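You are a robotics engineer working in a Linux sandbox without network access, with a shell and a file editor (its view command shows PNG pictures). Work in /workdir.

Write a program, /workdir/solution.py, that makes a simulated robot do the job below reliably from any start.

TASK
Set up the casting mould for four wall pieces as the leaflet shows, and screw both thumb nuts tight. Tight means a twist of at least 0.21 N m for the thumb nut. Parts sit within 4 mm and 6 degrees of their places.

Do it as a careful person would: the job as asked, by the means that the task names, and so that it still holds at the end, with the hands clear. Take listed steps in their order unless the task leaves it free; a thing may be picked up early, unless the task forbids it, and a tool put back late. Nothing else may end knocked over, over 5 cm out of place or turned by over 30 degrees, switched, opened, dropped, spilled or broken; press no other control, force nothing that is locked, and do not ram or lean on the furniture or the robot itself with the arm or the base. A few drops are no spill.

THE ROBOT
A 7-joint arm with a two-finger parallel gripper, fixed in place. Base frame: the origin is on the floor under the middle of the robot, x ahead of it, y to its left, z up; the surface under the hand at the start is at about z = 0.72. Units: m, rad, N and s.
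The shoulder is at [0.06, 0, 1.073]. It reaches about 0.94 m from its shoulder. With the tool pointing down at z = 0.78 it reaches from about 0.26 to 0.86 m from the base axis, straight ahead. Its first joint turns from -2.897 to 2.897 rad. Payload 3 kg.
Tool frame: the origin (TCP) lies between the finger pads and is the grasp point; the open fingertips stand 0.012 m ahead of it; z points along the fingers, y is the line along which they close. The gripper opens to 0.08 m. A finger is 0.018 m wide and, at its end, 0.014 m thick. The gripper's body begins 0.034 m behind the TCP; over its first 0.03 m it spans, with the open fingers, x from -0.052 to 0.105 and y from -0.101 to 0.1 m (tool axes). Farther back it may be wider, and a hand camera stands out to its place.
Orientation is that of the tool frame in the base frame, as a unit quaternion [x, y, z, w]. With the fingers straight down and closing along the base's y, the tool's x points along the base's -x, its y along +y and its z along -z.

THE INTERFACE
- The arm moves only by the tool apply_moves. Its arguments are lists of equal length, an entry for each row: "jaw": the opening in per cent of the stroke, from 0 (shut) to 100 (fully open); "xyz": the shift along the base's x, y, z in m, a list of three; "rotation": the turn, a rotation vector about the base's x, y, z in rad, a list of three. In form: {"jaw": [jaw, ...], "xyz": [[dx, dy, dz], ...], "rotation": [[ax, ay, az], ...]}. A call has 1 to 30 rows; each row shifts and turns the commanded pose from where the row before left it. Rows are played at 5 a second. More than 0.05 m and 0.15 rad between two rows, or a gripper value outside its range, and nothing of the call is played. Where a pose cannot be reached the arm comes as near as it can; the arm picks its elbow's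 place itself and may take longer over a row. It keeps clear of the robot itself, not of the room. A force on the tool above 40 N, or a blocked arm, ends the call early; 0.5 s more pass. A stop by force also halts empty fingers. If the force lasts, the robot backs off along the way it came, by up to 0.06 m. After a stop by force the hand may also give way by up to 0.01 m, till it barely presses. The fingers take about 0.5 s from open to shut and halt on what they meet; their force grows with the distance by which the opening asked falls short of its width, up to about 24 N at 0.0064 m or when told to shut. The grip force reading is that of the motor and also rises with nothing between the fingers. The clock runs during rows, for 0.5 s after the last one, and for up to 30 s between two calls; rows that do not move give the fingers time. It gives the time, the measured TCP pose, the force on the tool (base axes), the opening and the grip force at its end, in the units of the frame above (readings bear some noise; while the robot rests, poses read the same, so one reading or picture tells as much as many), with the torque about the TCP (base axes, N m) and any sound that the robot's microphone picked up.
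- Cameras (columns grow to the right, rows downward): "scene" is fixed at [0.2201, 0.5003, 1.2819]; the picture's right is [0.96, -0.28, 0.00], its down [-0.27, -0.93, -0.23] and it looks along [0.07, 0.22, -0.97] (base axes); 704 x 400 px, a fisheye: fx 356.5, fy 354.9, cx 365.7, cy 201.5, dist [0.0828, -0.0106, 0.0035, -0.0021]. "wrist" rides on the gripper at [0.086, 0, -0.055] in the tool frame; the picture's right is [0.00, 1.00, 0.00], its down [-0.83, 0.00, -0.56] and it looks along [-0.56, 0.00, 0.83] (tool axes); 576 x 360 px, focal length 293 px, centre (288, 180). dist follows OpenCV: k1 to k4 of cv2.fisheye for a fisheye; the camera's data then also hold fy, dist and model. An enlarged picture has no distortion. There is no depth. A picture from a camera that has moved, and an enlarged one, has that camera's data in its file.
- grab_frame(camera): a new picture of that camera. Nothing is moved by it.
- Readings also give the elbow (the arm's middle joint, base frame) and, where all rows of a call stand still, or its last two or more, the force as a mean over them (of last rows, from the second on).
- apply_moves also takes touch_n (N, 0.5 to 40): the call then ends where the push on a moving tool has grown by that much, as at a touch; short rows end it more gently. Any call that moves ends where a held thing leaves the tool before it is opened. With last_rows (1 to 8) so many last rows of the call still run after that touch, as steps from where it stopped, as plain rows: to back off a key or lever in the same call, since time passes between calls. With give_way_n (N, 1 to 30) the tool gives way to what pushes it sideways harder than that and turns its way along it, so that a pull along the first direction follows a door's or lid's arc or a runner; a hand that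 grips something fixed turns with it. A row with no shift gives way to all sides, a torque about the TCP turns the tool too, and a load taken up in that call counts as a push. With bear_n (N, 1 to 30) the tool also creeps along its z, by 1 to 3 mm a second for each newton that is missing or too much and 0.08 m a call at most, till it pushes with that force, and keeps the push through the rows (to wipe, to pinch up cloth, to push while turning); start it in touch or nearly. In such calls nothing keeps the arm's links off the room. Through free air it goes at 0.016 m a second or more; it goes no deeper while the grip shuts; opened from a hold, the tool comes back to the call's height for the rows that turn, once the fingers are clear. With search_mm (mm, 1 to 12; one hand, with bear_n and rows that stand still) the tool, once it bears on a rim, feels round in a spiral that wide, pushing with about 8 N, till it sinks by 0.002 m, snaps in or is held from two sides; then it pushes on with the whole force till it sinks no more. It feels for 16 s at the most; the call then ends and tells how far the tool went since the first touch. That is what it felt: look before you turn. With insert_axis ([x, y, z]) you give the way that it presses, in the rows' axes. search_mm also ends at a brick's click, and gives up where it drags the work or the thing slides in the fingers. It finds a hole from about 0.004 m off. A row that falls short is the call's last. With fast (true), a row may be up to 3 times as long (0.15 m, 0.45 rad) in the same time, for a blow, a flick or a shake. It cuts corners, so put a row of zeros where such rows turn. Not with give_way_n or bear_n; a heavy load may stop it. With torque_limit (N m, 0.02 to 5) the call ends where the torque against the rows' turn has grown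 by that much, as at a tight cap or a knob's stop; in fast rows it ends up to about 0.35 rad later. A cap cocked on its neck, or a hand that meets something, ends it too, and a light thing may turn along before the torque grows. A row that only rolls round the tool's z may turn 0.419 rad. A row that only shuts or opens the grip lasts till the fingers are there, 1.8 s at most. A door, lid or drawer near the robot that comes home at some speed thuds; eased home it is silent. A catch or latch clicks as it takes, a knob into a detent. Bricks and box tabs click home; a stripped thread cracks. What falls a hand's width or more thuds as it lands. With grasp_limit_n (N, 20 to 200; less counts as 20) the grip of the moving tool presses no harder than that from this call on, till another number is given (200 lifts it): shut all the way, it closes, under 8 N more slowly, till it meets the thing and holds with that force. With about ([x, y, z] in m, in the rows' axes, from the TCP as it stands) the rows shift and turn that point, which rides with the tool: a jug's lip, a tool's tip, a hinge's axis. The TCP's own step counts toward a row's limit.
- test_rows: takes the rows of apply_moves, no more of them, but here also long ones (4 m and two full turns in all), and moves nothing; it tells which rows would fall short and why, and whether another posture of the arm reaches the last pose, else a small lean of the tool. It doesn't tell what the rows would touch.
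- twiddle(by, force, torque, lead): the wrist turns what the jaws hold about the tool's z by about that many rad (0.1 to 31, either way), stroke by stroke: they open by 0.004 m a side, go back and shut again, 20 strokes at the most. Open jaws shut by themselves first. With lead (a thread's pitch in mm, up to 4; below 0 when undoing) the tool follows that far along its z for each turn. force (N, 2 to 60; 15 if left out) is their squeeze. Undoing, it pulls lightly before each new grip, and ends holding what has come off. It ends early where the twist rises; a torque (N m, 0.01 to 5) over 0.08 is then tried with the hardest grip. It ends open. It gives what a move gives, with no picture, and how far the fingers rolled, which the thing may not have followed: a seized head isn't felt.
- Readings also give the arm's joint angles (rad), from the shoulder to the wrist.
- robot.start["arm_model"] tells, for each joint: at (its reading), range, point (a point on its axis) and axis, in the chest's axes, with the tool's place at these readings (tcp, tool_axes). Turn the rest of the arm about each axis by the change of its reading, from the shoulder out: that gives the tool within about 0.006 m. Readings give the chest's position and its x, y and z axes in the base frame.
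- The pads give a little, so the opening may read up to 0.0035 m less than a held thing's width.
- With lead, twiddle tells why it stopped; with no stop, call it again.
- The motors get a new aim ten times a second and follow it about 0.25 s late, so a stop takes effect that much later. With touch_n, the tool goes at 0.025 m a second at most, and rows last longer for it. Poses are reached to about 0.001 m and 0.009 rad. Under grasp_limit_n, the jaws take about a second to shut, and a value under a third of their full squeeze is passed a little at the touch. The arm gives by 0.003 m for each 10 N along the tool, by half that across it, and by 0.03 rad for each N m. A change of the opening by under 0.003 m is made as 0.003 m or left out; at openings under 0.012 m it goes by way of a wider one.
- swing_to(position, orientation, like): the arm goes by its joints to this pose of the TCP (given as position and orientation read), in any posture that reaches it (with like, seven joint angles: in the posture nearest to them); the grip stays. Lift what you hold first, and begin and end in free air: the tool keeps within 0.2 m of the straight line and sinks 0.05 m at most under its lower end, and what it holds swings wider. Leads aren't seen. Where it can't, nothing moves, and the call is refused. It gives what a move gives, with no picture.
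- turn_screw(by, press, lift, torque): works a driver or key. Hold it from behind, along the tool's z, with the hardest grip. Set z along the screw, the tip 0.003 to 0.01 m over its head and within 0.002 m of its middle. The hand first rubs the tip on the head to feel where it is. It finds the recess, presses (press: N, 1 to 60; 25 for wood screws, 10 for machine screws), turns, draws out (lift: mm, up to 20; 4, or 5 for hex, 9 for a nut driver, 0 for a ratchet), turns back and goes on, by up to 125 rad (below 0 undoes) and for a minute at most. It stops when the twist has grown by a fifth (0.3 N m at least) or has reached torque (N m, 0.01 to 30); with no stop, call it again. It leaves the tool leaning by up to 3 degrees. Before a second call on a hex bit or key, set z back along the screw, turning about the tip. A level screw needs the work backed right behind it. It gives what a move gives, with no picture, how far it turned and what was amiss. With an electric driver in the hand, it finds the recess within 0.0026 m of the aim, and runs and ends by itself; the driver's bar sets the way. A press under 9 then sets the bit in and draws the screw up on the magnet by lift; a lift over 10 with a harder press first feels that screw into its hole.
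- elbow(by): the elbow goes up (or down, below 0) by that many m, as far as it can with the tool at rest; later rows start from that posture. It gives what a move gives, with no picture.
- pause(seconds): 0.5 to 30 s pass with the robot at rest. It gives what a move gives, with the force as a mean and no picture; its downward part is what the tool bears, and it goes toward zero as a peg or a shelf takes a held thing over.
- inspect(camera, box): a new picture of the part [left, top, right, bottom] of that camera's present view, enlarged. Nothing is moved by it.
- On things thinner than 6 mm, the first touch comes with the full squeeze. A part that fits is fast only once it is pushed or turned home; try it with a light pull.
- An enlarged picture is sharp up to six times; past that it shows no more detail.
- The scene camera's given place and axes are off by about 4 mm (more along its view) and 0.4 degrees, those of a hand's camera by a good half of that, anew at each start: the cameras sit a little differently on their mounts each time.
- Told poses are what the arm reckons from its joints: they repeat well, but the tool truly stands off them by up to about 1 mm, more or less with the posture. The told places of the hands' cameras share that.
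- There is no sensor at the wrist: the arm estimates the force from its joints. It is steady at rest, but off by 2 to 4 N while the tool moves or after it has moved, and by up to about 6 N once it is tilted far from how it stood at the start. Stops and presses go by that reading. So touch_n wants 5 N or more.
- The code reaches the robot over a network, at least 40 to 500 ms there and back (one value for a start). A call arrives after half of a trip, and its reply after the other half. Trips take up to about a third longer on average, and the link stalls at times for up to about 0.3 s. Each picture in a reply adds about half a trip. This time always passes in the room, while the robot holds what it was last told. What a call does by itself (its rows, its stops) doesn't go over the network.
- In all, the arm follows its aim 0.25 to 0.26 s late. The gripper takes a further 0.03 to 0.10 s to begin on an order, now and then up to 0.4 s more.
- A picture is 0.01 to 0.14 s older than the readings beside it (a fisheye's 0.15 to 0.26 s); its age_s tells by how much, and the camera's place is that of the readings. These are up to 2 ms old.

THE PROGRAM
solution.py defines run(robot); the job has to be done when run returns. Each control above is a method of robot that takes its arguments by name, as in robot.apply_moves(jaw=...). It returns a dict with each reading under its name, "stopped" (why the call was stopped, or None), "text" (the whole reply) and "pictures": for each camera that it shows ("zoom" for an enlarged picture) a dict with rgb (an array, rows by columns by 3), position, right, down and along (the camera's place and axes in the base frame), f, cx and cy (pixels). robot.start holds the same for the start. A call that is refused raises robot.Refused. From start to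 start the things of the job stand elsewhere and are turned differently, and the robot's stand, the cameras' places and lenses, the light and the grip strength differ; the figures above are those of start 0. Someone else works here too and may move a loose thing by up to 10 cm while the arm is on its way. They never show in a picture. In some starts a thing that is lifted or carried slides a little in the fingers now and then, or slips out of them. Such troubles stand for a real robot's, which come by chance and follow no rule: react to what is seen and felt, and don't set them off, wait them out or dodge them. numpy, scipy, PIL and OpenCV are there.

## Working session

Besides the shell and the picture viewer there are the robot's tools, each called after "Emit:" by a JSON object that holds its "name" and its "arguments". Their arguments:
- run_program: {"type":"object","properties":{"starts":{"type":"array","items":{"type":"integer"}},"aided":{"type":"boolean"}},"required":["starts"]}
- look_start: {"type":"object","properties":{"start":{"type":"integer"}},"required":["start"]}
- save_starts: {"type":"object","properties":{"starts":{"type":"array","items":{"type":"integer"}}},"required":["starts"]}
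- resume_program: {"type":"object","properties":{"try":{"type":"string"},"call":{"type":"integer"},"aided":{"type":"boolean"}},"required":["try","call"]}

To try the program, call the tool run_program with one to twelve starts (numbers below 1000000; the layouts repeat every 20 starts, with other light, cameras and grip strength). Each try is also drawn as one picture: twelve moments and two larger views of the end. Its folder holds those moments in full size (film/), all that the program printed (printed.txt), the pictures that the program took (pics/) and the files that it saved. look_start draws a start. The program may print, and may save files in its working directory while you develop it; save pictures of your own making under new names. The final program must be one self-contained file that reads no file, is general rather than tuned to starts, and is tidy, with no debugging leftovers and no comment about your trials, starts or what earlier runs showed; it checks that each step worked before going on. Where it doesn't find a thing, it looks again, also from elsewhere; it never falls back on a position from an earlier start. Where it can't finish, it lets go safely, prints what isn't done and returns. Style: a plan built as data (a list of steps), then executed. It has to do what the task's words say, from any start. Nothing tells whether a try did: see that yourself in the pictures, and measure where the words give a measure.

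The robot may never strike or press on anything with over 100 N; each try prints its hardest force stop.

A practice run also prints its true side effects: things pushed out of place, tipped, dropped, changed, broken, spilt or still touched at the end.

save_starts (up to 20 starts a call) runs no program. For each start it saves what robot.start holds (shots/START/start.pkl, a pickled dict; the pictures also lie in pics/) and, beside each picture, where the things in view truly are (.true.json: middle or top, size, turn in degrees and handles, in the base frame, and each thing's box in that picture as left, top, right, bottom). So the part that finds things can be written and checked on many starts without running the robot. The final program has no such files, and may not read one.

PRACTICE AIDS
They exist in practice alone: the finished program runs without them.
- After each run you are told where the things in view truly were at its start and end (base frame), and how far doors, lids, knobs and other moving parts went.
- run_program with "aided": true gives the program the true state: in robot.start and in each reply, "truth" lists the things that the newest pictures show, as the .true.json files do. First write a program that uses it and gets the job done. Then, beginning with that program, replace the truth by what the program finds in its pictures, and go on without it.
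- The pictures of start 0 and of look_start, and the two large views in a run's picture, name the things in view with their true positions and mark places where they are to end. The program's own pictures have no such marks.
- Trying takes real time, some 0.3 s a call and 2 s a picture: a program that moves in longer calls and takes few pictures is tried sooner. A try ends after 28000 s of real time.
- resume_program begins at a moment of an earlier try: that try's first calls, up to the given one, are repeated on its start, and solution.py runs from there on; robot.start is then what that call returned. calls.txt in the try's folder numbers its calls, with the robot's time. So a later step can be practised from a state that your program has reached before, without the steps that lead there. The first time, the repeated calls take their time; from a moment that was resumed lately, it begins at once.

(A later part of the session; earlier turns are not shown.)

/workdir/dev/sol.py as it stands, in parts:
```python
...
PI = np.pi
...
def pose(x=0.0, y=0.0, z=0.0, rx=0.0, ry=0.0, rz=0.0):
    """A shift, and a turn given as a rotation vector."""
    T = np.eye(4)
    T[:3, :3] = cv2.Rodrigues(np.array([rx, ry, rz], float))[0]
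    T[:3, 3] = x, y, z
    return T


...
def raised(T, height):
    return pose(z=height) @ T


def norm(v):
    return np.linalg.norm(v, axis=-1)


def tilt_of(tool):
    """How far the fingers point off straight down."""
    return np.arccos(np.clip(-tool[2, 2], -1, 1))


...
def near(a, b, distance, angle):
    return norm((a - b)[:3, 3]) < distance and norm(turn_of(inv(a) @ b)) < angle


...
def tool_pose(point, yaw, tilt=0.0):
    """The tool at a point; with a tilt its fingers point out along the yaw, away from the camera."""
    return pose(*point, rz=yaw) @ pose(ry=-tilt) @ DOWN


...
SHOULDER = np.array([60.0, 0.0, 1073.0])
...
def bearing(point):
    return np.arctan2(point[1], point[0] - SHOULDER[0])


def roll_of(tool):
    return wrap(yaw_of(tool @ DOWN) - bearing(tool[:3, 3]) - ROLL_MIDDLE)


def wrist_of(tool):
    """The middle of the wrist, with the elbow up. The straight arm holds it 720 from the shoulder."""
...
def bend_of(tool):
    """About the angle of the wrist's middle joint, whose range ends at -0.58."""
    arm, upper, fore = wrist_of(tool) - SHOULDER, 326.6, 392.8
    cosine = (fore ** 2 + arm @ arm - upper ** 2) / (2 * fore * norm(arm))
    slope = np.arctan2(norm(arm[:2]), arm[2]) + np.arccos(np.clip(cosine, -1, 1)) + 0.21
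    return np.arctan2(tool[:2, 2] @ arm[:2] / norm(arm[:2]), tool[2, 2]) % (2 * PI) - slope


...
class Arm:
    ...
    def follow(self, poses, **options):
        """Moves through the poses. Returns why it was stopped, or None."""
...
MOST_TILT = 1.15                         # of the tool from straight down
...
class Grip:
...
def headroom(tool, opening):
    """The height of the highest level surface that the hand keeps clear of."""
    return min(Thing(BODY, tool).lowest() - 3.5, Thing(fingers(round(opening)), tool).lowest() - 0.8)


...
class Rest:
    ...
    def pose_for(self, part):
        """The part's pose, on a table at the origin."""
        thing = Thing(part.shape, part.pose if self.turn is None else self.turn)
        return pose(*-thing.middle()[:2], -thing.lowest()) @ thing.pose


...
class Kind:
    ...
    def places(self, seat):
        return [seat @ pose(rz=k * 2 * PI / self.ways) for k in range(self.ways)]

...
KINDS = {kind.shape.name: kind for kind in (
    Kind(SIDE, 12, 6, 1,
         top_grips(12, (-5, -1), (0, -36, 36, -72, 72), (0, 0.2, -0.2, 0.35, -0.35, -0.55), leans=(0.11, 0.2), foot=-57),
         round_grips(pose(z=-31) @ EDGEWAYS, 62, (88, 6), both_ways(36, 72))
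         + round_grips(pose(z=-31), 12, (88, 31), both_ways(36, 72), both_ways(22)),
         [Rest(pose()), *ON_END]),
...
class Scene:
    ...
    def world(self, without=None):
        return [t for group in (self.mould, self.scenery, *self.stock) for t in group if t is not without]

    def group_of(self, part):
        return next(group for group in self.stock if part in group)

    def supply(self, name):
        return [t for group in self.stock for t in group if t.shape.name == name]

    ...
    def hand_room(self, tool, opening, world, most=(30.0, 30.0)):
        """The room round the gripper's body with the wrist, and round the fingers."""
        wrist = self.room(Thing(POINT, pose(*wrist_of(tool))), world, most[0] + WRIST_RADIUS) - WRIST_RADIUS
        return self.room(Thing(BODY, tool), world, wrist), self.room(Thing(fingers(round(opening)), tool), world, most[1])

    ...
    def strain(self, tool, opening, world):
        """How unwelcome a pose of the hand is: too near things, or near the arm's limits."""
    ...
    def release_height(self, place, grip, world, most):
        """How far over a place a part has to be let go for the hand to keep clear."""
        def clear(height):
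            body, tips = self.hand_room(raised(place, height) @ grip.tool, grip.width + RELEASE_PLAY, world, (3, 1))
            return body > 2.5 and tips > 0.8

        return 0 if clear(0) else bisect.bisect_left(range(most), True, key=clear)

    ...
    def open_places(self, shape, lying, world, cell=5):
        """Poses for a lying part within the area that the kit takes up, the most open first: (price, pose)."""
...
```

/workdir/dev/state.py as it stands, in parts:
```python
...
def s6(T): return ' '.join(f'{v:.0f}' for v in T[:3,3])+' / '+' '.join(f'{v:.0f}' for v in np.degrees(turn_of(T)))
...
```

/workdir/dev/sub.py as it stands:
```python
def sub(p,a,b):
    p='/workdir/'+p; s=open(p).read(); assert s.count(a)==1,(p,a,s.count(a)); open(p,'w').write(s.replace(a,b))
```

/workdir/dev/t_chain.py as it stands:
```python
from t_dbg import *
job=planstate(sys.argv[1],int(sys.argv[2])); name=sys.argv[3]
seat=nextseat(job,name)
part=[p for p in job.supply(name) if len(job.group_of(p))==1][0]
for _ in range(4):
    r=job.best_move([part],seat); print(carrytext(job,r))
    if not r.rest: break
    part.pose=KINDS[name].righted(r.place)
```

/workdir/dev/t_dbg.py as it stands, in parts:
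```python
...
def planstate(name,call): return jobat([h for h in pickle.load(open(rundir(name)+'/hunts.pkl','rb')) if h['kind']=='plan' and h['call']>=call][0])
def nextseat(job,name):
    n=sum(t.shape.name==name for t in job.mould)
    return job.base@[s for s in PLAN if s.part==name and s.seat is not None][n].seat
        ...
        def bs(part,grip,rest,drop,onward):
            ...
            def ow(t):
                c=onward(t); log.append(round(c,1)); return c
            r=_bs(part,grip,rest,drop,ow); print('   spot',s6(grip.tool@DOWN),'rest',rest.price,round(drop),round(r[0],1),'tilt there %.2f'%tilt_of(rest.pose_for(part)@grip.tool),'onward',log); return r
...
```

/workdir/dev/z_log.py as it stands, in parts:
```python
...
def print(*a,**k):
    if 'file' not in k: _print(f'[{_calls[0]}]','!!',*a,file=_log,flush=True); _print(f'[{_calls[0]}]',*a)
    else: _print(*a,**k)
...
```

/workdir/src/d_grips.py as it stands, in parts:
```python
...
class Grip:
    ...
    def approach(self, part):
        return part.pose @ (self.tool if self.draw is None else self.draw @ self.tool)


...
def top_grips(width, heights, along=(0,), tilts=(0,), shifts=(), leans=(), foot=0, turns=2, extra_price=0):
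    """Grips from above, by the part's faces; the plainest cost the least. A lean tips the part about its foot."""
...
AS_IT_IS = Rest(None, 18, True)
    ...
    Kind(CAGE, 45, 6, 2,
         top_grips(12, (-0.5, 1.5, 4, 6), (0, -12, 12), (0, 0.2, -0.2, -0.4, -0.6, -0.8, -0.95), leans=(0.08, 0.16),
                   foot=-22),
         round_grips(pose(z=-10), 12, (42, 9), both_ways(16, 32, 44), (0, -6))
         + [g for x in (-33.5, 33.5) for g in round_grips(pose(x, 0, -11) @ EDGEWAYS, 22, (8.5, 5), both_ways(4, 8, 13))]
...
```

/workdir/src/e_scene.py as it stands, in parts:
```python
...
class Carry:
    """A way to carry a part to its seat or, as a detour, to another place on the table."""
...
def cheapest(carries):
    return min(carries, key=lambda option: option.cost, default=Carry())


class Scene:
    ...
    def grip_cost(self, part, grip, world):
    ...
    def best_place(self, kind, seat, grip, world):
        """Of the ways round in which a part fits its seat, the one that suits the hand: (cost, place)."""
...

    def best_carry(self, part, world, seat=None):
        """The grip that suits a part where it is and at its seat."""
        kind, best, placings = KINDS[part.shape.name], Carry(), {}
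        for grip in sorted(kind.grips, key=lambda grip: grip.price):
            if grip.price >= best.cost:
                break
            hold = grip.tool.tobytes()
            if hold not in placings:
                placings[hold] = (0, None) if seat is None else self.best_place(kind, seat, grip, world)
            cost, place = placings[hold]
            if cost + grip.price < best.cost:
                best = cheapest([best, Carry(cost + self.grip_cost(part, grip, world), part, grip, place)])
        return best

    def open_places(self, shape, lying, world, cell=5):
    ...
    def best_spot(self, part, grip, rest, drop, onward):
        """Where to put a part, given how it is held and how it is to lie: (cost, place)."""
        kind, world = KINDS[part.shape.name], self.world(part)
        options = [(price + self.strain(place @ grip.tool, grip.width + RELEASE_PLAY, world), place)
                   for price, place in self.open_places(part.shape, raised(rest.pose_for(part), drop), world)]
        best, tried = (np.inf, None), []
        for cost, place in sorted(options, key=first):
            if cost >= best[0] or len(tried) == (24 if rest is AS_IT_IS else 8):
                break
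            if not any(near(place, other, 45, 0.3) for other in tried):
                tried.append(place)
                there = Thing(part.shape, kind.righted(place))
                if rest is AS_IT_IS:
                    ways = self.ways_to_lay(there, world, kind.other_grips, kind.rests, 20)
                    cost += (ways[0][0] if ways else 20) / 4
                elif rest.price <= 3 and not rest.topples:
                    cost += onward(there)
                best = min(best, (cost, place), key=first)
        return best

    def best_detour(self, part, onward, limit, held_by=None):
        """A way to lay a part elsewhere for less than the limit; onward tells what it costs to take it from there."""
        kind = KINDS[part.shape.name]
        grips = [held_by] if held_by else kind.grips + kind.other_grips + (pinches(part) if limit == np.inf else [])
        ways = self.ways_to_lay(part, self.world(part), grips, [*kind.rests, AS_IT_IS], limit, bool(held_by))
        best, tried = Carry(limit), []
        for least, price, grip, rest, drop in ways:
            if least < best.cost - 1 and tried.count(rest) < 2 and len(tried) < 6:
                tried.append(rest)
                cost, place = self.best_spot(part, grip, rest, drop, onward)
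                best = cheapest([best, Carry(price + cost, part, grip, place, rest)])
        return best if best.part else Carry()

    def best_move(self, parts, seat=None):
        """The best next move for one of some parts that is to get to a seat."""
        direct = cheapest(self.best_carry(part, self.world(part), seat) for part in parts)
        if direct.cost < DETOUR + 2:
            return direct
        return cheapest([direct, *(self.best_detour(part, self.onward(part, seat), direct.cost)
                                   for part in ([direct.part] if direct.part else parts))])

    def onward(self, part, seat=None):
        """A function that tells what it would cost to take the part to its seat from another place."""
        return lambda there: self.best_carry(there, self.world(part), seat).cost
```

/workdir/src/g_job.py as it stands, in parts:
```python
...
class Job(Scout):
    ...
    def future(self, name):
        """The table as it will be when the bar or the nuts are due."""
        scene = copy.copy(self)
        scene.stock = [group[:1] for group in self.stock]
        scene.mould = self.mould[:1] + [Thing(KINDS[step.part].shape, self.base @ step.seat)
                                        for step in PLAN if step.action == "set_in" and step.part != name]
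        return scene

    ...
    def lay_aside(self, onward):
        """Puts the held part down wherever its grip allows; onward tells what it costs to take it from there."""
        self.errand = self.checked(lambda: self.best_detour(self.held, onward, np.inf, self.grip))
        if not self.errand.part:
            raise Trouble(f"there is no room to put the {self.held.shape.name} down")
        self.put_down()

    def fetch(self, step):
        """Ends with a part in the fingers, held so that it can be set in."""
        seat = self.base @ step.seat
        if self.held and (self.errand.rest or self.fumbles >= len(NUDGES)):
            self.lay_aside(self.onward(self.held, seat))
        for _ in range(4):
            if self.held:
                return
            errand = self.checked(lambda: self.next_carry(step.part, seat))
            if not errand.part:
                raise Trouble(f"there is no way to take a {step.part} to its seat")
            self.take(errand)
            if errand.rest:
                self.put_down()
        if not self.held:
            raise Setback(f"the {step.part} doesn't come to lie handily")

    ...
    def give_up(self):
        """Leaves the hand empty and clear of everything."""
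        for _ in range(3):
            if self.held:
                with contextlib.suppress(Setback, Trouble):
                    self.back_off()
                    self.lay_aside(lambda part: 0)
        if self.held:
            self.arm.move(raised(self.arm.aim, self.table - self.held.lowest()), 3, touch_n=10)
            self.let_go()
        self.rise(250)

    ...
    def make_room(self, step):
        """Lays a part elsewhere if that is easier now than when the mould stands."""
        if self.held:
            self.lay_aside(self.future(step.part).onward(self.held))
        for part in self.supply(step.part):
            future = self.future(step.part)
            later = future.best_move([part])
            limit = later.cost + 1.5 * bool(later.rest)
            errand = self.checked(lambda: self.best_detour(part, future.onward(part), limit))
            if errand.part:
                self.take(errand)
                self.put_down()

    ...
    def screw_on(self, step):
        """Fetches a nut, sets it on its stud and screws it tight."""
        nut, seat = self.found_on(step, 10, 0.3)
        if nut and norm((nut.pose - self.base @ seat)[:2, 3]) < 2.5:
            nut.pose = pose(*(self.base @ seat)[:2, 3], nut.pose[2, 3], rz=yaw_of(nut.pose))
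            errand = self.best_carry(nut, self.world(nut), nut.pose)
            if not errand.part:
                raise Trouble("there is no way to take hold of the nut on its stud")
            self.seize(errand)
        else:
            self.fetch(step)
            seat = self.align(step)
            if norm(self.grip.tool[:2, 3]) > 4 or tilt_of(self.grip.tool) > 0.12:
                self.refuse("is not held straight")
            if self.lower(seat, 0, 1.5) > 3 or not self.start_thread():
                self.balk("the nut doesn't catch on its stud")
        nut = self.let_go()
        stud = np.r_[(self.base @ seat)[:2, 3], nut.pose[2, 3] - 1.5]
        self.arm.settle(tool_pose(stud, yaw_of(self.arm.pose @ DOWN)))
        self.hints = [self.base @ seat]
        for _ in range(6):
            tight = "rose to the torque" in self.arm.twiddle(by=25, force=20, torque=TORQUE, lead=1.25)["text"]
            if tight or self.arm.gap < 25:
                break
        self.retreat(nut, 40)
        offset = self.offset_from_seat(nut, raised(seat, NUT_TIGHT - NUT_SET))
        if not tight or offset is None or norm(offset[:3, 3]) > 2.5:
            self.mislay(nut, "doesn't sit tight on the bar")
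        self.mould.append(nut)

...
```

```bash
cd /workdir/dev; cat > t_seat.py <<'EOF'
from t_dbg import *
job=planstate(sys.argv[1],int(sys.argv[2])); name=sys.argv[3]
part=[p for p in job.supply(name) if len(job.group_of(p))==1][0]
seat=nextseat(job,name); kind=KINDS[name]; w=job.world(part)
print('base',s6(job.base),'bearing',np.degrees(bearing(seat[:3,3])))
for z,x,tilt in itertools.product((-0.5,4),(0,-12,12),(-0.6,-0.8,-0.95,0.6,0.8)):
    tool0=tool_pose((x,0,z),0,tilt); g=Grip(tool0,12,17)
    out=[]
    for place in kind.places(seat):
        h=job.release_height(place,g,w,kind.slack); tool=raised(place,h)@tool0
        arm=wrist_of(tool)-SHOULDER
        out.append(f'h {h} strain {job.strain(tool,18,w):.1f} roll {roll_of(tool):.2f} span {norm(arm):.0f} bend {bend_of(tool):.2f} room {np.round(job.hand_room(tool,18,w),1)}')
    print(z,x,tilt,' | '.join(out))
EOF
python t_seat.py 025_start125 345 cage; python t_seat.py 025_start131 447 cage
```

```text
base 409 537 741 / -0 -0 -45 bearing 52.17640806136195
-0.5 0 -0.6 h 3 strain 0.8 roll -0.95 span 677 bend 1.58 room [16.8  1.5] | h 3 strain 1.2 roll 2.20 span 466 bend -0.31 room [16.8  1.5]
-0.5 0 -0.8 h 3 strain inf roll -0.95 span 720 bend 2.08 room [10.4  1.7] | h 3 strain inf roll 2.20 span 461 bend -0.61 room [10.4  1.7]
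-0.5 0 -0.95 h 2 strain inf roll -0.95 span 751 bend 2.21 room [3.4 1.1] | h 2 strain inf roll 2.20 span 466 bend -0.83 room [3.4 1.1]
-0.5 0 0.6 h 3 strain 1.0 roll -0.95 span 466 bend -0.31 room [16.8  1.5] | h 3 strain 1.0 roll 2.20 span 677 bend 1.58 room [16.8  1.5]
-0.5 0 0.8 h 3 strain inf roll -0.95 span 461 bend -0.61 room [10.4  1.7] | h 3 strain inf roll 2.20 span 720 bend 2.08 room [10.4  1.7]
-0.5 -12 -0.6 h 3 strain 0.8 roll -0.95 span 665 bend 1.53 room [10.   1.5] | h 3 strain 1.2 roll 2.20 span 477 bend -0.29 room [10.   1.5]
-0.5 -12 -0.8 h 3 strain 3.2 roll -0.95 span 708 bend 1.92 room [10.   1.7] | h 3 strain inf roll 2.20 span 472 bend -0.59 room [10.   1.7]
-0.5 -12 -0.95 h 2 strain inf roll -0.95 span 740 bend 2.21 room [3.4 1.1] | h 2 strain inf roll 2.20 span 476 bend -0.80 room [3.4 1.1]
-0.5 -12 0.6 h 3 strain 1.3 roll -0.95 span 455 bend -0.33 room [19.6  1.5] | h 3 strain 1.3 roll 2.20 span 689 bend 1.63 room [19.6  1.5]
-0.5 -12 0.8 h 3 strain inf roll -0.95 span 450 bend -0.64 room [14.2  1.7] | h 3 strain inf roll 2.20 span 732 bend 2.08 room [14.2  1.7]
-0.5 12 -0.6 h 3 strain 1.1 roll -0.94 span 689 bend 1.63 room [19.6  1.5] | h 3 strain 1.4 roll 2.19 span 455 bend -0.33 room [19.6  1.5]
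-0.5 12 -0.8 h 3 strain inf roll -0.94 span 732 bend 2.08 room [14.2  1.7] | h 3 strain inf roll 2.19 span 450 bend -0.64 room [14.2  1.7]
-0.5 12 -0.95 h 2 strain inf roll -0.94 span 763 bend 2.21 room [10.5  1.1] | h 2 strain inf roll 2.19 span 455 bend -0.85 room [10.5  1.1]
-0.5 12 0.6 h 3 strain 1.0 roll -0.94 span 477 bend -0.29 room [10.   1.5] | h 3 strain 1.0 roll 2.19 span 665 bend 1.53 room [10.   1.5]
-0.5 12 0.8 h 3 strain inf roll -0.94 span 472 bend -0.59 room [10.   1.7] | h 3 strain 3.4 roll 2.19 span 708 bend 1.92 room [10.   1.7]
4 0 -0.6 h 0 strain 0.8 roll -0.95 span 677 bend 1.58 room [18.  3.] | h 0 strain 1.2 roll 2.20 span 465 bend -0.31 room [18.  3.]
4 0 -0.8 h 0 strain inf roll -0.95 span 720 bend 2.08 room [11.9  2.6] | h 0 strain inf roll 2.20 span 460 bend -0.61 room [11.9  2.6]
4 0 -0.95 h 0 strain inf roll -0.95 span 751 bend 2.21 room [5.9 2.5] | h 0 strain inf roll 2.20 span 465 bend -0.82 room [5.9 2.5]
4 0 0.6 h 0 strain 1.0 roll -0.95 span 465 bend -0.31 room [18.  3.] | h 0 strain 1.0 roll 2.20 span 677 bend 1.58 room [18.  3.]
4 0 0.8 h 0 strain inf roll -0.95 span 460 bend -0.61 room [11.9  2.6] | h 0 strain inf roll 2.20 span 720 bend 2.08 room [11.9  2.6]
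4 -12 -0.6 h 0 strain 0.7 roll -0.95 span 665 bend 1.54 room [11.2  3. ] | h 0 strain 1.1 roll 2.20 span 477 bend -0.28 room [11.2  3. ]
4 -12 -0.8 h 0 strain 3.1 roll -0.95 span 708 bend 1.92 room [11.   2.6] | h 0 strain inf roll 2.20 span 471 bend -0.59 room [11.   2.6]
4 -12 -0.95 h 0 strain inf roll -0.95 span 739 bend 2.21 room [5.9 2.5] | h 0 strain inf roll 2.20 span 475 bend -0.80 room [5.9 2.5]
4 -12 0.6 h 0 strain 1.2 roll -0.95 span 454 bend -0.33 room [21.  3.] | h 0 strain 1.3 roll 2.20 span 689 bend 1.63 room [21.  3.]
4 -12 0.8 h 0 strain inf roll -0.95 span 449 bend -0.64 room [15.4  2.6] | h 0 strain inf roll 2.20 span 732 bend 2.08 room [15.4  2.6]
4 12 -0.6 h 0 strain 1.1 roll -0.94 span 689 bend 1.63 room [21.  3.] | h 0 strain 1.4 roll 2.19 span 454 bend -0.33 room [21.  3.]
4 12 -0.8 h 0 strain inf roll -0.94 span 732 bend 2.08 room [15.4  2.6] | h 0 strain inf roll 2.19 span 449 bend -0.64 room [15.4  2.6]
4 12 -0.95 h 0 strain inf roll -0.94 span 763 bend 2.21 room [11.9  2.5] | h 0 strain inf roll 2.19 span 454 bend -0.85 room [11.9  2.5]
4 12 0.6 h 0 strain 0.9 roll -0.94 span 477 bend -0.28 room [11.2  3. ] | h 0 strain 0.9 roll 2.19 span 665 bend 1.54 room [11.2  3. ]
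4 12 0.8 h 0 strain inf roll -0.94 span 471 bend -0.59 room [11.   2.6] | h 0 strain 3.3 roll 2.19 span 708 bend 1.92 room [11.   2.6]
base 444 502 740 / 0 0 -45 bearing 47.68644824847781
-0.5 0 -0.6 h 3 strain 0.8 roll -0.87 span 673 bend 1.56 room [16.8  1.5] | h 3 strain 1.4 roll 2.27 span 462 bend -0.33 room [16.8  1.5]
-0.5 0 -0.8 h 3 strain inf roll -0.87 span 717 bend 2.00 room [10.4  1.7] | h 3 strain inf roll 2.27 span 457 bend -0.63 room [10.4  1.7]
-0.5 0 -0.95 h 2 strain inf roll -0.87 span 748 bend 2.21 room [3.4 1.1] | h 2 strain inf roll 2.27 span 463 bend -0.85 room [3.4 1.1]
-0.5 0 0.6 h 3 strain 1.2 roll -0.87 span 462 bend -0.33 room [16.8  1.5] | h 3 strain 1.0 roll 2.27 span 673 bend 1.56 room [16.8  1.5]
-0.5 0 0.8 h 3 strain inf roll -0.87 span 457 bend -0.63 room [10.4  1.7] | h 3 strain inf roll 2.27 span 717 bend 2.00 room [10.4  1.7]
-0.5 -12 -0.6 h 3 strain 0.7 roll -0.87 span 661 bend 1.52 room [10.   1.5] | h 3 strain 1.4 roll 2.27 span 473 bend -0.30 room [10.   1.5]
-0.5 -12 -0.8 h 3 strain 2.7 roll -0.87 span 705 bend 1.89 room [10.   1.7] | h 3 strain inf roll 2.27 span 468 bend -0.61 room [10.   1.7]
-0.5 -12 -0.95 h 2 strain inf roll -0.87 span 736 bend 2.21 room [3.4 1.1] | h 2 strain inf roll 2.27 span 473 bend -0.82 room [3.4 1.1]
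-0.5 -12 0.6 h 3 strain 1.4 roll -0.87 span 450 bend -0.35 room [19.6  1.5] | h 3 strain 1.2 roll 2.27 span 685 bend 1.61 room [19.6  1.5]
-0.5 -12 0.8 h 3 strain inf roll -0.87 span 446 bend -0.66 room [14.2  1.7] | h 3 strain inf roll 2.27 span 729 bend 2.08 room [14.2  1.7]
-0.5 12 -0.6 h 3 strain 1.0 roll -0.87 span 685 bend 1.61 room [19.6  1.5] | h 3 strain 1.6 roll 2.27 span 450 bend -0.35 room [19.6  1.5]
-0.5 12 -0.8 h 3 strain inf roll -0.87 span 729 bend 2.08 room [14.2  1.7] | h 3 strain inf roll 2.27 span 446 bend -0.66 room [14.2  1.7]
-0.5 12 -0.95 h 2 strain inf roll -0.87 span 760 bend 2.21 room [6.7 1.1] | h 2 strain inf roll 2.27 span 452 bend -0.87 room [10.5  1.1]
-0.5 12 0.6 h 3 strain 1.2 roll -0.87 span 473 bend -0.30 room [10.   1.5] | h 3 strain 0.9 roll 2.27 span 661 bend 1.52 room [10.   1.5]
-0.5 12 0.8 h 3 strain inf roll -0.87 span 468 bend -0.61 room [10.   1.7] | h 3 strain 2.9 roll 2.27 span 705 bend 1.89 room [10.   1.7]
4 0 -0.6 h 0 strain 0.7 roll -0.87 span 673 bend 1.57 room [18.  3.] | h 0 strain 1.4 roll 2.27 span 461 bend -0.33 room [18.  3.]
4 0 -0.8 h 0 strain inf roll -0.87 span 717 bend 2.00 room [11.9  2.6] | h 0 strain inf roll 2.27 span 456 bend -0.63 room [11.9  2.6]
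4 0 -0.95 h 0 strain inf roll -0.87 span 748 bend 2.21 room [5.9 2.5] | h 0 strain inf roll 2.27 span 462 bend -0.84 room [5.9 2.5]
4 0 0.6 h 0 strain 1.2 roll -0.87 span 461 bend -0.33 room [18.  3.] | h 0 strain 1.0 roll 2.27 span 673 bend 1.57 room [18.  3.]
4 0 0.8 h 0 strain inf roll -0.87 span 456 bend -0.63 room [11.9  2.6] | h 0 strain inf roll 2.27 span 717 bend 2.00 room [11.9  2.6]
4 -12 -0.6 h 0 strain 0.6 roll -0.87 span 661 bend 1.53 room [11.2  3. ] | h 0 strain 1.3 roll 2.27 span 473 bend -0.30 room [11.2  3. ]
4 -12 -0.8 h 0 strain 2.6 roll -0.87 span 705 bend 1.89 room [11.   2.6] | h 0 strain inf roll 2.27 span 467 bend -0.60 room [11.   2.6]
4 -12 -0.95 h 0 strain inf roll -0.87 span 736 bend 2.21 room [5.9 2.5] | h 0 strain inf roll 2.27 span 472 bend -0.82 room [5.9 2.5]
4 -12 0.6 h 0 strain 1.4 roll -0.87 span 450 bend -0.35 room [21.  3.] | h 0 strain 1.2 roll 2.27 span 685 bend 1.61 room [21.  3.]
4 -12 0.8 h 0 strain inf roll -0.87 span 446 bend -0.65 room [15.4  2.6] | h 0 strain inf roll 2.27 span 729 bend 2.08 room [15.4  2.6]
4 12 -0.6 h 0 strain 1.0 roll -0.87 span 685 bend 1.61 room [21.  3.] | h 0 strain 1.6 roll 2.27 span 450 bend -0.35 room [21.  3.]
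4 12 -0.8 h 0 strain inf roll -0.87 span 729 bend 2.08 room [15.4  2.6] | h 0 strain inf roll 2.27 span 446 bend -0.65 room [15.4  2.6]
4 12 -0.95 h 0 strain inf roll -0.87 span 760 bend 2.21 room [7.9 2.5] | h 0 strain inf roll 2.27 span 451 bend -0.87 room [11.9  2.5]
4 12 0.6 h 0 strain 1.1 roll -0.87 span 473 bend -0.30 room [11.2  3. ] | h 0 strain 0.8 roll 2.27 span 661 bend 1.53 room [11.2  3. ]
4 12 0.8 h 0 strain inf roll -0.87 span 467 bend -0.60 room [11.   2.6] | h 0 strain 2.8 roll 2.27 span 705 bend 1.89 room [11.   2.6]
```

```bash
cd /workdir/dev; cat > t_spot.py <<'EOF'
from t_dbg import *
job=planstate(sys.argv[1],int(sys.argv[2])); name=sys.argv[3]
part=[p for p in job.supply(name) if len(job.group_of(p))==1][0]
seat=nextseat(job,name); kind=KINDS[name]; w=job.world(part)
for rest in kind.rests:
    P=job.open_places(part.shape,rest.pose_for(part),w)
    print('rest',len(P),'prices',round(P[0][0],2),round(P[-1][0],2))
    seen=[]
    for price,place in P:
        if any(near(place,o,45,0.3) for o in seen): continue
        seen.append(place); out=[]
        for x in (-12,12):
          for k in (0,1):
            tool=place@pose(rz=k*PI)@tool_pose((x,0,4),0,-0.6)
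            if tilt_of(tool)<MOST_TILT:
                arm=wrist_of(tool)-SHOULDER
                out.append(f'x{x} st {job.strain(tool,17,w):.1f} roll {roll_of(tool):.2f} span {norm(arm):.0f} bend {bend_of(tool):.2f} head {headroom(tool,17)-job.table:.0f} room {np.round(job.hand_room(tool,17,w))}')
        print('  ',round(price,2),np.round(place[:2,3]),' | '.join(out))
        if len(seen)>13: break
EOF
python t_spot.py 025_start125 345 cage
```

```text
rest 240 prices 0.0 0.92
   0.0 [298. 391.] x-12 st inf roll -2.64 span 484 bend 0.96 head -37 room [-33.  16.] | x12 st inf roll -2.64 span 476 bend 0.99 head -13 room [-9. 30.]
   0.0 [339. 350.] x-12 st inf roll 0.65 span 424 bend 0.49 head -37 room [-33.  16.] | x12 st inf roll 0.65 span 413 bend 0.53 head -13 room [-9. 30.]
   0.0 [310. 378.] x-12 st inf roll -2.08 span 399 bend 0.10 head -37 room [-33.  16.] | x12 st inf roll -2.08 span 387 bend 0.14 head -13 room [-9. 30.]
   0.0 [366. 363.] x-12 st inf roll 1.20 span 528 bend 1.17 head -37 room [-33.  16.] | x12 st inf roll 1.20 span 521 bend 1.20 head -13 room [-9. 30.]
   0.0 [366. 378.] x-12 st inf roll 1.70 span 597 bend 1.50 head -37 room [-33.  16.] | x12 st inf roll 1.70 span 592 bend 1.53 head -13 room [-15.  30.]
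   0.0 [346. 398.] x-12 st inf roll 2.68 span 620 bend 1.61 head -37 room [-33.  16.] | x12 st inf roll 2.68 span 615 bend 1.64 head -13 room [-15.  30.]
   0.0 [310. 383.] x-12 st inf roll -1.56 span 351 bend -0.94 head -37 room [-33.  16.] | x12 st inf roll -1.56 span 336 bend -0.90 head -13 room [-9. 30.]
   0.0 [318. 370.] x-12 st inf roll -1.00 span 354 bend -1.37 head -37 room [-33.  16.] | x12 st inf roll -1.00 span 336 bend -1.34 head -13 room [-9. 30.]
   0.0 [331. 362.] x-12 st inf roll -0.44 span 345 bend -1.29 head -37 room [-33.  16.] | x12 st inf roll -0.44 span 328 bend -1.26 head -13 room [-9. 30.]
   0.0 [346. 362.] x-12 st inf roll 0.12 span 369 bend -0.58 head -37 room [-33.  16.] | x12 st inf roll 0.12 span 355 bend -0.54 head -13 room [-14.  30.]
   0.0 [359. 411.] x-12 st inf roll 2.17 span 645 bend 1.70 head -37 room [-33.  16.] | x12 st inf roll 2.17 span 641 bend 1.73 head -13 room [-16.  30.]
   0.0 [331. 418.] x-12 st inf roll -3.13 span 587 bend 1.42 head -37 room [-33.  16.] | x12 st inf roll -3.13 span 581 bend 1.45 head -13 room [-14.  30.]
   0.11 [338. 431.] x-12 st inf roll -2.61 span 529 bend 1.01 head -37 room [-33.  16.] | x12 st inf roll -2.61 span 521 bend 1.04 head -13 room [-18.  30.]
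   0.11 [379. 390.] x-12 st inf roll 0.66 span 473 bend 0.56 head -37 room [-33.  16.] | x12 st inf roll 0.66 span 463 bend 0.60 head -13 room [-9. 30.]
rest 240 prices 0.0 0.92
   0.0 [339. 350.] x-12 st inf roll 0.65 span 424 bend 0.49 head -37 room [-33.  16.] | x12 st inf roll 0.65 span 413 bend 0.53 head -13 room [-9. 30.]
   0.0 [298. 391.] x-12 st inf roll -2.64 span 484 bend 0.96 head -37 room [-33.  16.] | x12 st inf roll -2.64 span 476 bend 0.99 head -13 room [-9. 30.]
   0.0 [366. 363.] x-12 st inf roll 1.20 span 528 bend 1.17 head -37 room [-33.  16.] | x12 st inf roll 1.20 span 521 bend 1.20 head -13 room [-9. 30.]
   0.0 [366. 378.] x-12 st inf roll 1.70 span 597 bend 1.50 head -37 room [-33.  16.] | x12 st inf roll 1.70 span 592 bend 1.53 head -13 room [-15.  30.]
   0.0 [346. 398.] x-12 st inf roll 2.68 span 620 bend 1.61 head -37 room [-33.  16.] | x12 st inf roll 2.68 span 615 bend 1.64 head -13 room [-15.  30.]
   0.0 [310. 378.] x-12 st inf roll -2.08 span 399 bend 0.10 head -37 room [-33.  16.] | x12 st inf roll -2.08 span 387 bend 0.14 head -13 room [-9. 30.]
   0.0 [359. 411.] x-12 st inf roll 2.17 span 645 bend 1.70 head -37 room [-33.  16.] | x12 st inf roll 2.17 span 641 bend 1.73 head -13 room [-16.  30.]
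   0.0 [331. 418.] x-12 st inf roll -3.13 span 587 bend 1.42 head -37 room [-33.  16.] | x12 st inf roll -3.13 span 581 bend 1.45 head -13 room [-14.  30.]
   0.0 [310. 383.] x-12 st inf roll -1.56 span 351 bend -0.94 head -37 room [-33.  16.] | x12 st inf roll -1.56 span 336 bend -0.90 head -13 room [-9. 30.]
   0.0 [318. 370.] x-12 st inf roll -1.00 span 354 bend -1.37 head -37 room [-33.  16.] | x12 st inf roll -1.00 span 336 bend -1.34 head -13 room [-9. 30.]
   0.0 [331. 362.] x-12 st inf roll -0.44 span 345 bend -1.29 head -37 room [-33.  16.] | x12 st inf roll -0.44 span 328 bend -1.26 head -13 room [-9. 30.]
   0.0 [346. 362.] x-12 st inf roll 0.12 span 369 bend -0.58 head -37 room [-33.  16.] | x12 st inf roll 0.12 span 355 bend -0.54 head -13 room [-14.  30.]
   0.11 [379. 390.] x-12 st inf roll 0.66 span 473 bend 0.56 head -37 room [-33.  16.] | x12 st inf roll 0.66 span 463 bend 0.60 head -13 room [-9. 30.]
   0.11 [338. 431.] x-12 st inf roll -2.61 span 529 bend 1.01 head -37 room [-33.  16.] | x12 st inf roll -2.61 span 521 bend 1.04 head -13 room [-18.  30.]
```

```bash
cd /workdir/dev; for s in 124 130 126; do echo == $s; grep -E "INJECT|!!|recognise|checked|STEP" ../runs/025_start$s/log.txt | cut -c1-230 | tail -14; done; (python t_dbg.py 025_start124 100 side > /tmp/o1 & python t_dbg.py 025_start130 100 side > /tmp/o2 & python t_dbg.py 025_start126 210 side > /tmp/o3; wait); cat /tmp/o1 /tmp/o2 /tmp/o3
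```

```text
== 124
[43]   checked none (0.2s)
[43] STEP lay the thumb nuts ready
[43]   checked none (1.6s)
[43]   checked none (1.6s)
[43] STEP set the far side into its slot
[45]   checked side 2.32 from -274.3 37.3 47.0 / -0.0 0.0 4.7 grip 0.0 0.0 -5.0 / 0.0 -0.0 180.0 w 12 open 37 tilt 0.11 draw (1.3s)
[66] STEP set the near side into its slot
[68]   checked side 5.37 from -278.1 84.4 46.6 / 0.1 -0.2 -175.2 grip -36.0 0.0 -5.0 / 0.0 -11.5 0.0 w 12 open 47 tilt 0.28 draw (1.4s)
[78] INJECT side tool over table 106
[80] !! set the near side into its slot: the side has slipped out
[91]   recognise side reach 150 credit 6.29 388.0 850.0 731.1 / 37.0 119.8 101.1 (17.4s)
[101]   recognise side reach 150 credit 5.25 387.9 849.7 731.2 / 37.2 120.2 100.7 (16.1s)
[101]   checked none (2.0s)
[102] !! Stopped, as there is no way to take a side to its seat. Not done: set the near side into its slot; set plate 1 into its grooves; set plate 2 into its grooves; set plate 3 into its grooves; set plate 4 into its grooves; se
== 130
[43]   checked none (0.2s)
[43] STEP lay the thumb nuts ready
[43]   checked none (1.6s)
[43]   checked none (1.6s)
[43] STEP set the far side into its slot
[45]   checked side 0.84 from -280.9 12.9 47.0 / 0.0 -0.0 18.7 grip 0.0 0.0 -5.0 / 0.0 -0.0 180.0 w 12 open 24 tilt 0.00 (0.7s)
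[68] STEP set the near side into its slot
[70]   checked side 2.40 from -295.7 59.2 46.9 / -0.0 -0.2 -161.2 grip 0.0 0.0 -5.0 / 0.0 -0.0 0.0 w 12 open 37 tilt 0.11 draw (0.5s)
[80] INJECT side tool over table 190
[82] !! set the near side into its slot: the side has slipped out
[92]   recognise side reach 150 credit 7.20 410.2 825.3 727.3 / 29.3 107.5 112.3 (14.7s)
[101]   recognise side reach 150 credit 9.31 410.9 825.6 726.3 / 29.8 110.3 109.8 (14.2s)
[101]   checked none (1.8s)
[102] !! Stopped, as there is no way to take a side to its seat. Not done: set the near side into its slot; set plate 1 into its grooves; set plate 2 into its grooves; set plate 3 into its grooves; set plate 4 into its grooves; se
== 126
[125]   recognise side reach 150 credit 7.51 374.0 -282.6 725.7 / 101.1 -30.8 -24.0 (16.2s)
[134]   recognise side reach 150 credit 8.69 374.2 -282.6 726.3 / 100.9 -30.7 -23.9 (17.3s)
[136]   checked side 29.68 from 222.8 -195.1 -13.2 / 94.7 50.5 39.3 grip 0.0 14.0 -31.0 / 0.0 127.3 127.3 w 62 open 74 tilt 0.25 DETOUR 18.7 -139.7 -14.0 / 104.2 -3.7 -2.7 topples (2.8s)
[156] !! set the near side into its slot: the side has to be looked at again
[167]   recognise side reach 150 credit 10.19 428.2 -77.4 726.5 / 67.7 -72.4 -72.2 (17.9s)
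[169]   checked side 37.09 from 17.5 -141.2 -13.7 / 90.2 -3.2 -3.1 grip 11.9 12.4 -30.9 / 16.3 -114.2 -115.0 w 63 open 70 tilt 0.35 vague DETOUR -21.4 -140.7 -13.8 / 90.2 -3.2 -3.1 topples (5.4s)
[179] INJECT side tool over table 95
[181] !! set the near side into its slot: the side has slipped out
[192]   recognise side reach 150 credit 9.51 430.3 -38.7 726.3 / 69.2 -69.7 -69.8 (18.0s)
[194]   checked side 37.20 from -21.2 -139.1 -14.0 / 90.0 -0.4 -0.4 grip -79.8 9.2 -8.8 / -42.1 -100.6 -100.2 w 40 open 47 tilt 0.00 vague DETOUR -19.5 -140.8 -13.8 / 90.0 -0.4 -0.5 topples (3.7s)
[202] !! set the near side into its slot: the side was missed by the fingers
[213]   recognise side reach 150 credit 7.80 426.9 -52.0 726.3 / 62.3 -79.5 -79.5 (17.3s)
[213]   checked none (3.2s)
[213] !! Stopped, as there is no way to take a side to its seat. Not done: set the near side into its slot; set plate 1 into its grooves; set plate 2 into its grooves; set plate 3 into its grooves; set plate 4 into its grooves; se
part -287 155 -10 / 12 -131 -108 room -0.9662730699583335
900 grips, 0 feasible
   inf 36 14 -31 / -90 -0 0 62 74 tilt 0.19 [30.  6.]
   inf 65 12 -31 / 30 -110 -110 62 74 tilt 0.59 [17.6  6. ]
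   inf 76 14 -31 / 16 119 119 62 74 tilt 0.29 [30.  6.]
   inf 76 14 -31 / -89 12 -12 62 74 tilt 0.29 [30.  6.]
none 3.088547468185425
part -304 155 -15 / 15 -120 -119 room -0.5252554647715897
900 grips, 0 feasible
   inf 79 12 -31 / 30 110 110 62 68 tilt 0.53 [2.1 1.7]
   inf 79 12 -31 / -88 24 -24 62 68 tilt 0.53 [20.7  1.7]
   inf 76 14 -31 / 16 119 119 62 68 tilt 0.27 [30.   1.6]
   inf 76 14 -31 / -89 12 -12 62 68 tilt 0.27 [30.   1.6]
none 2.8381288051605225
part -8 -143 -14 / 90 -11 -11 room -4.1312584174592075
900 grips, 8 feasible
   3.1 0 11 -31 / 0 127 127 62 68 tilt 0.00 [30.   0.5]
   3.1 -4 14 -31 / 16 -119 -119 62 68 tilt 0.26 [25.2  0.7]
   3.4 0 11 -31 / -90 -0 0 62 68 tilt 0.00 [30.   0.5]
   3.4 -4 14 -31 / -89 -12 12 62 68 tilt 0.26 [15.9  0.7]
   spot 0 11 -31 / 0 127 127 rest 18 0 inf tilt there 0.00 onward []
   spot -4 14 -31 / 16 -119 -119 rest 18 0 inf tilt there 0.26 onward []
none 4.274935722351074
```

View /workdir/runs/025_start124/film.png

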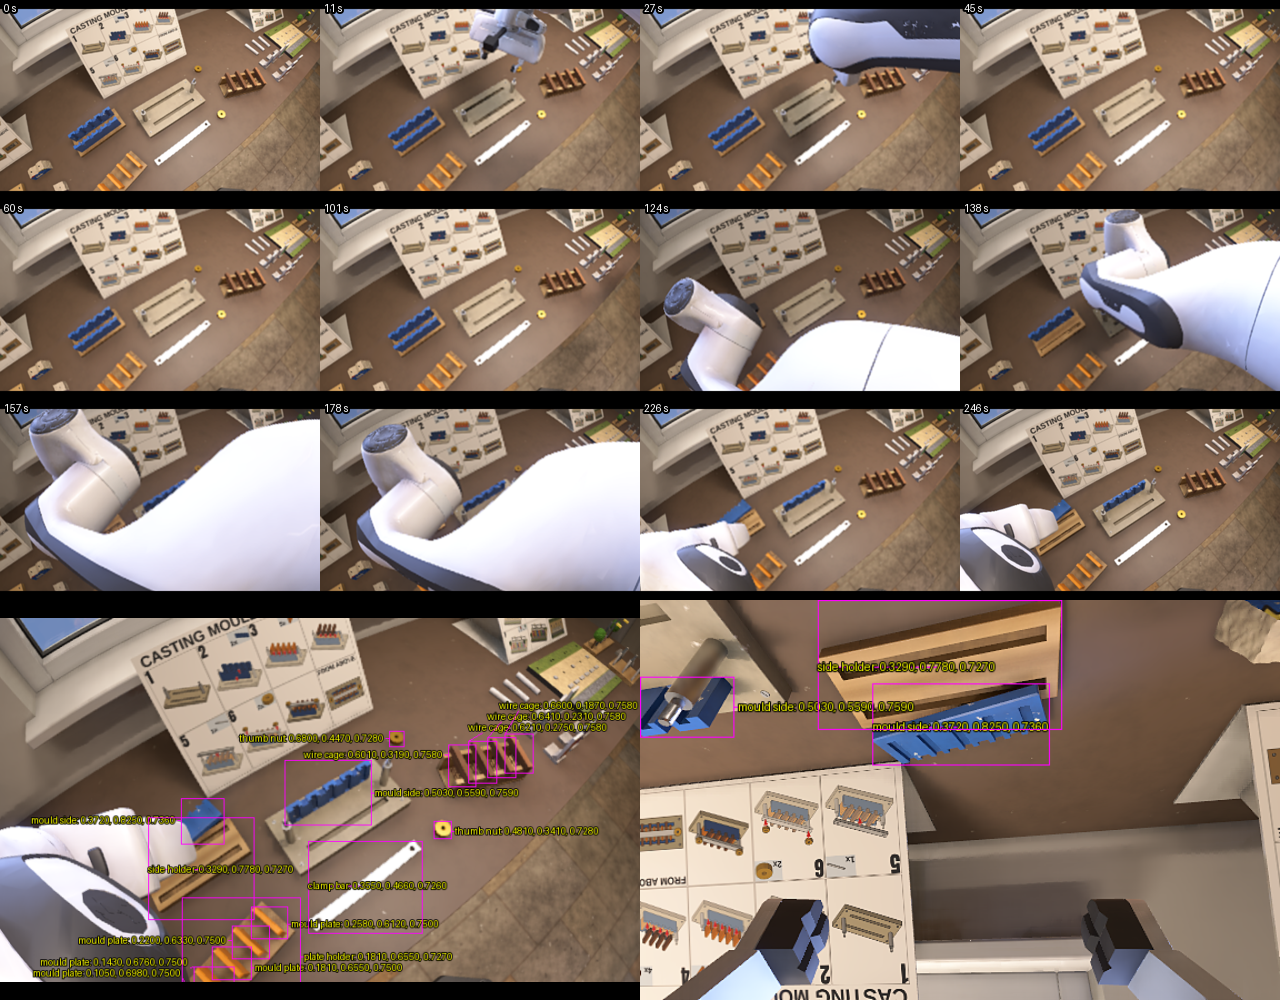

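```bash
cd /workdir; cat > dev/e.py <<'EOF'
from sub import sub
sub('src/d_grips.py','''         top_grips(12, (-0.5, 1.5, 4, 6), (0, -12, 12), (0, 0.2, -0.2, -0.4, -0.6, -0.8, -0.95), leans=(0.08, 0.16),
                   foot=-22),
''','''         top_grips(12, (-0.5, 1.5, 4, 6), (0, -12, 12), (0, 0.2, -0.2, -0.4, -0.6), leans=(0.08, 0.16), foot=-22)
         + top_grips(12, (-0.5, 1.5, 4, 6), (0, -12, 12, 22, 31), (-0.6, -0.7, -0.8, -0.95)),   # when it stands on end
''')
sub('src/e_scene.py','''    def best_carry(self, part, world, seat=None):
        """The grip that suits a part where it is and at its seat."""
        kind, best, placings = KINDS[part.shape.name], Carry(), {}
        for grip in sorted(kind.grips, key=lambda grip: grip.price):
            if grip.price >= best.cost:
                break
            hold = grip.tool.tobytes()
            if hold not in placings:
                placings[hold] = (0, None) if seat is None else self.best_place(kind, seat, grip, world)
            cost, place = placings[hold]
            if cost + grip.price < best.cost:
                best = cheapest([best, Carry(cost + self.grip_cost(part, grip, world), part, grip, place)])
        return best
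''','''    def carrier(self, part, seat=None):
        """A function that gives the best carry to a seat for the part, wherever it is supposed to be."""
        kind, world, placings = KINDS[part.shape.name], self.world(part), {}

        def best_carry(there):
            best = Carry()
            for grip in sorted(kind.grips, key=lambda grip: grip.price):
                if grip.price >= best.cost:
                    break
                if tilt_of(grip.approach(there)) > MOST_TILT:
                    continue
                hold = grip.tool.tobytes()
                if hold not in placings:
                    placings[hold] = (0, None) if seat is None else self.best_place(kind, seat, grip, world)
                cost, place = placings[hold]
                if cost + grip.price < best.cost:
                    best = cheapest([best, Carry(cost + self.grip_cost(there, grip, world), there, grip, place)])
            return best

        return best_carry
''')
sub('src/e_scene.py','''                    cost += onward(there)
''','''                    cost += onward(there).cost
''')
sub('src/e_scene.py','''len(tried) == (24 if rest is AS_IT_IS else 8):''','''len(tried) >= (24 if rest is AS_IT_IS or best[1] is None else 8):''')
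sub('src/e_scene.py','''        """A way to lay a part elsewhere for less than the limit; onward tells what it costs to take it from there."""''',
'''        """A way to lay a part elsewhere for less than the limit; onward gives the carry that would follow."""''')
sub('src/e_scene.py','''cheapest(self.best_carry(part, self.world(part), seat) for part in parts)''','''cheapest(self.carrier(part, seat)(part) for part in parts)''')
sub('src/e_scene.py','''self.best_detour(part, self.onward(part, seat), direct.cost)''','''self.best_detour(part, self.carrier(part, seat), direct.cost)''')
sub('src/e_scene.py','''
    def onward(self, part, seat=None):
        """A function that tells what it would cost to take the part to its seat from another place."""
        return lambda there: self.best_carry(there, self.world(part), seat).cost
''','')
sub('src/g_job.py','''onward tells what it costs to take it from there."""''','''onward gives the carry that would follow."""''')
sub('src/g_job.py','self.lay_aside(self.onward(self.held, seat))','self.lay_aside(self.carrier(self.held, seat))')
sub('src/g_job.py','self.lay_aside(lambda part: 0)','self.lay_aside(lambda there: Carry(0))')
sub('src/g_job.py','self.future(step.part).onward(self.held)','self.future(step.part).carrier(self.held)')
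sub('src/g_job.py','future.onward(part), limit','future.carrier(part), limit')
sub('src/g_job.py','self.best_carry(nut, self.world(nut), nut.pose)','self.carrier(nut, nut.pose)(nut)')
EOF
python dev/e.py; dev/build.sh; grep -n "onward\|best_carry" dev/z_log.py dev/t_plan.py dev/t_states.py; cd dev; sed -i 's/c=onward(t); log.append(round(c,1))/c=onward(t); log.append(round(c.cost,1))/' t_dbg.py
(python t_chain.py 025_start125 345 cage > /tmp/o1 & python t_chain.py 025_start131 447 cage > /tmp/o2; wait); cat /tmp/o1 /tmp/o2
```

```text
dev/t_plan.py:11:                f=job.future(step.part); c=f.best_move([part]).cost; e=job.best_detour(part,f.onward(part),c)
cage 11.5 grip 38 0 -20 / -174 0 -47 w 12 o 24 tilt 0.52 DETOUR 29 -169 21 / 24 -88 23
cage 5.4 grip 31 0 -0 / 0 34 0 w 12 o 24 tilt 0.97
cage 14.8 grip 39 10 -11 / -85 35 -35 w 22 o 34 tilt 0.78 DETOUR -52 -188 21 / 23 -88 24
cage 5.6 grip 31 0 -0 / 0 34 0 w 12 o 24 tilt 0.97
```

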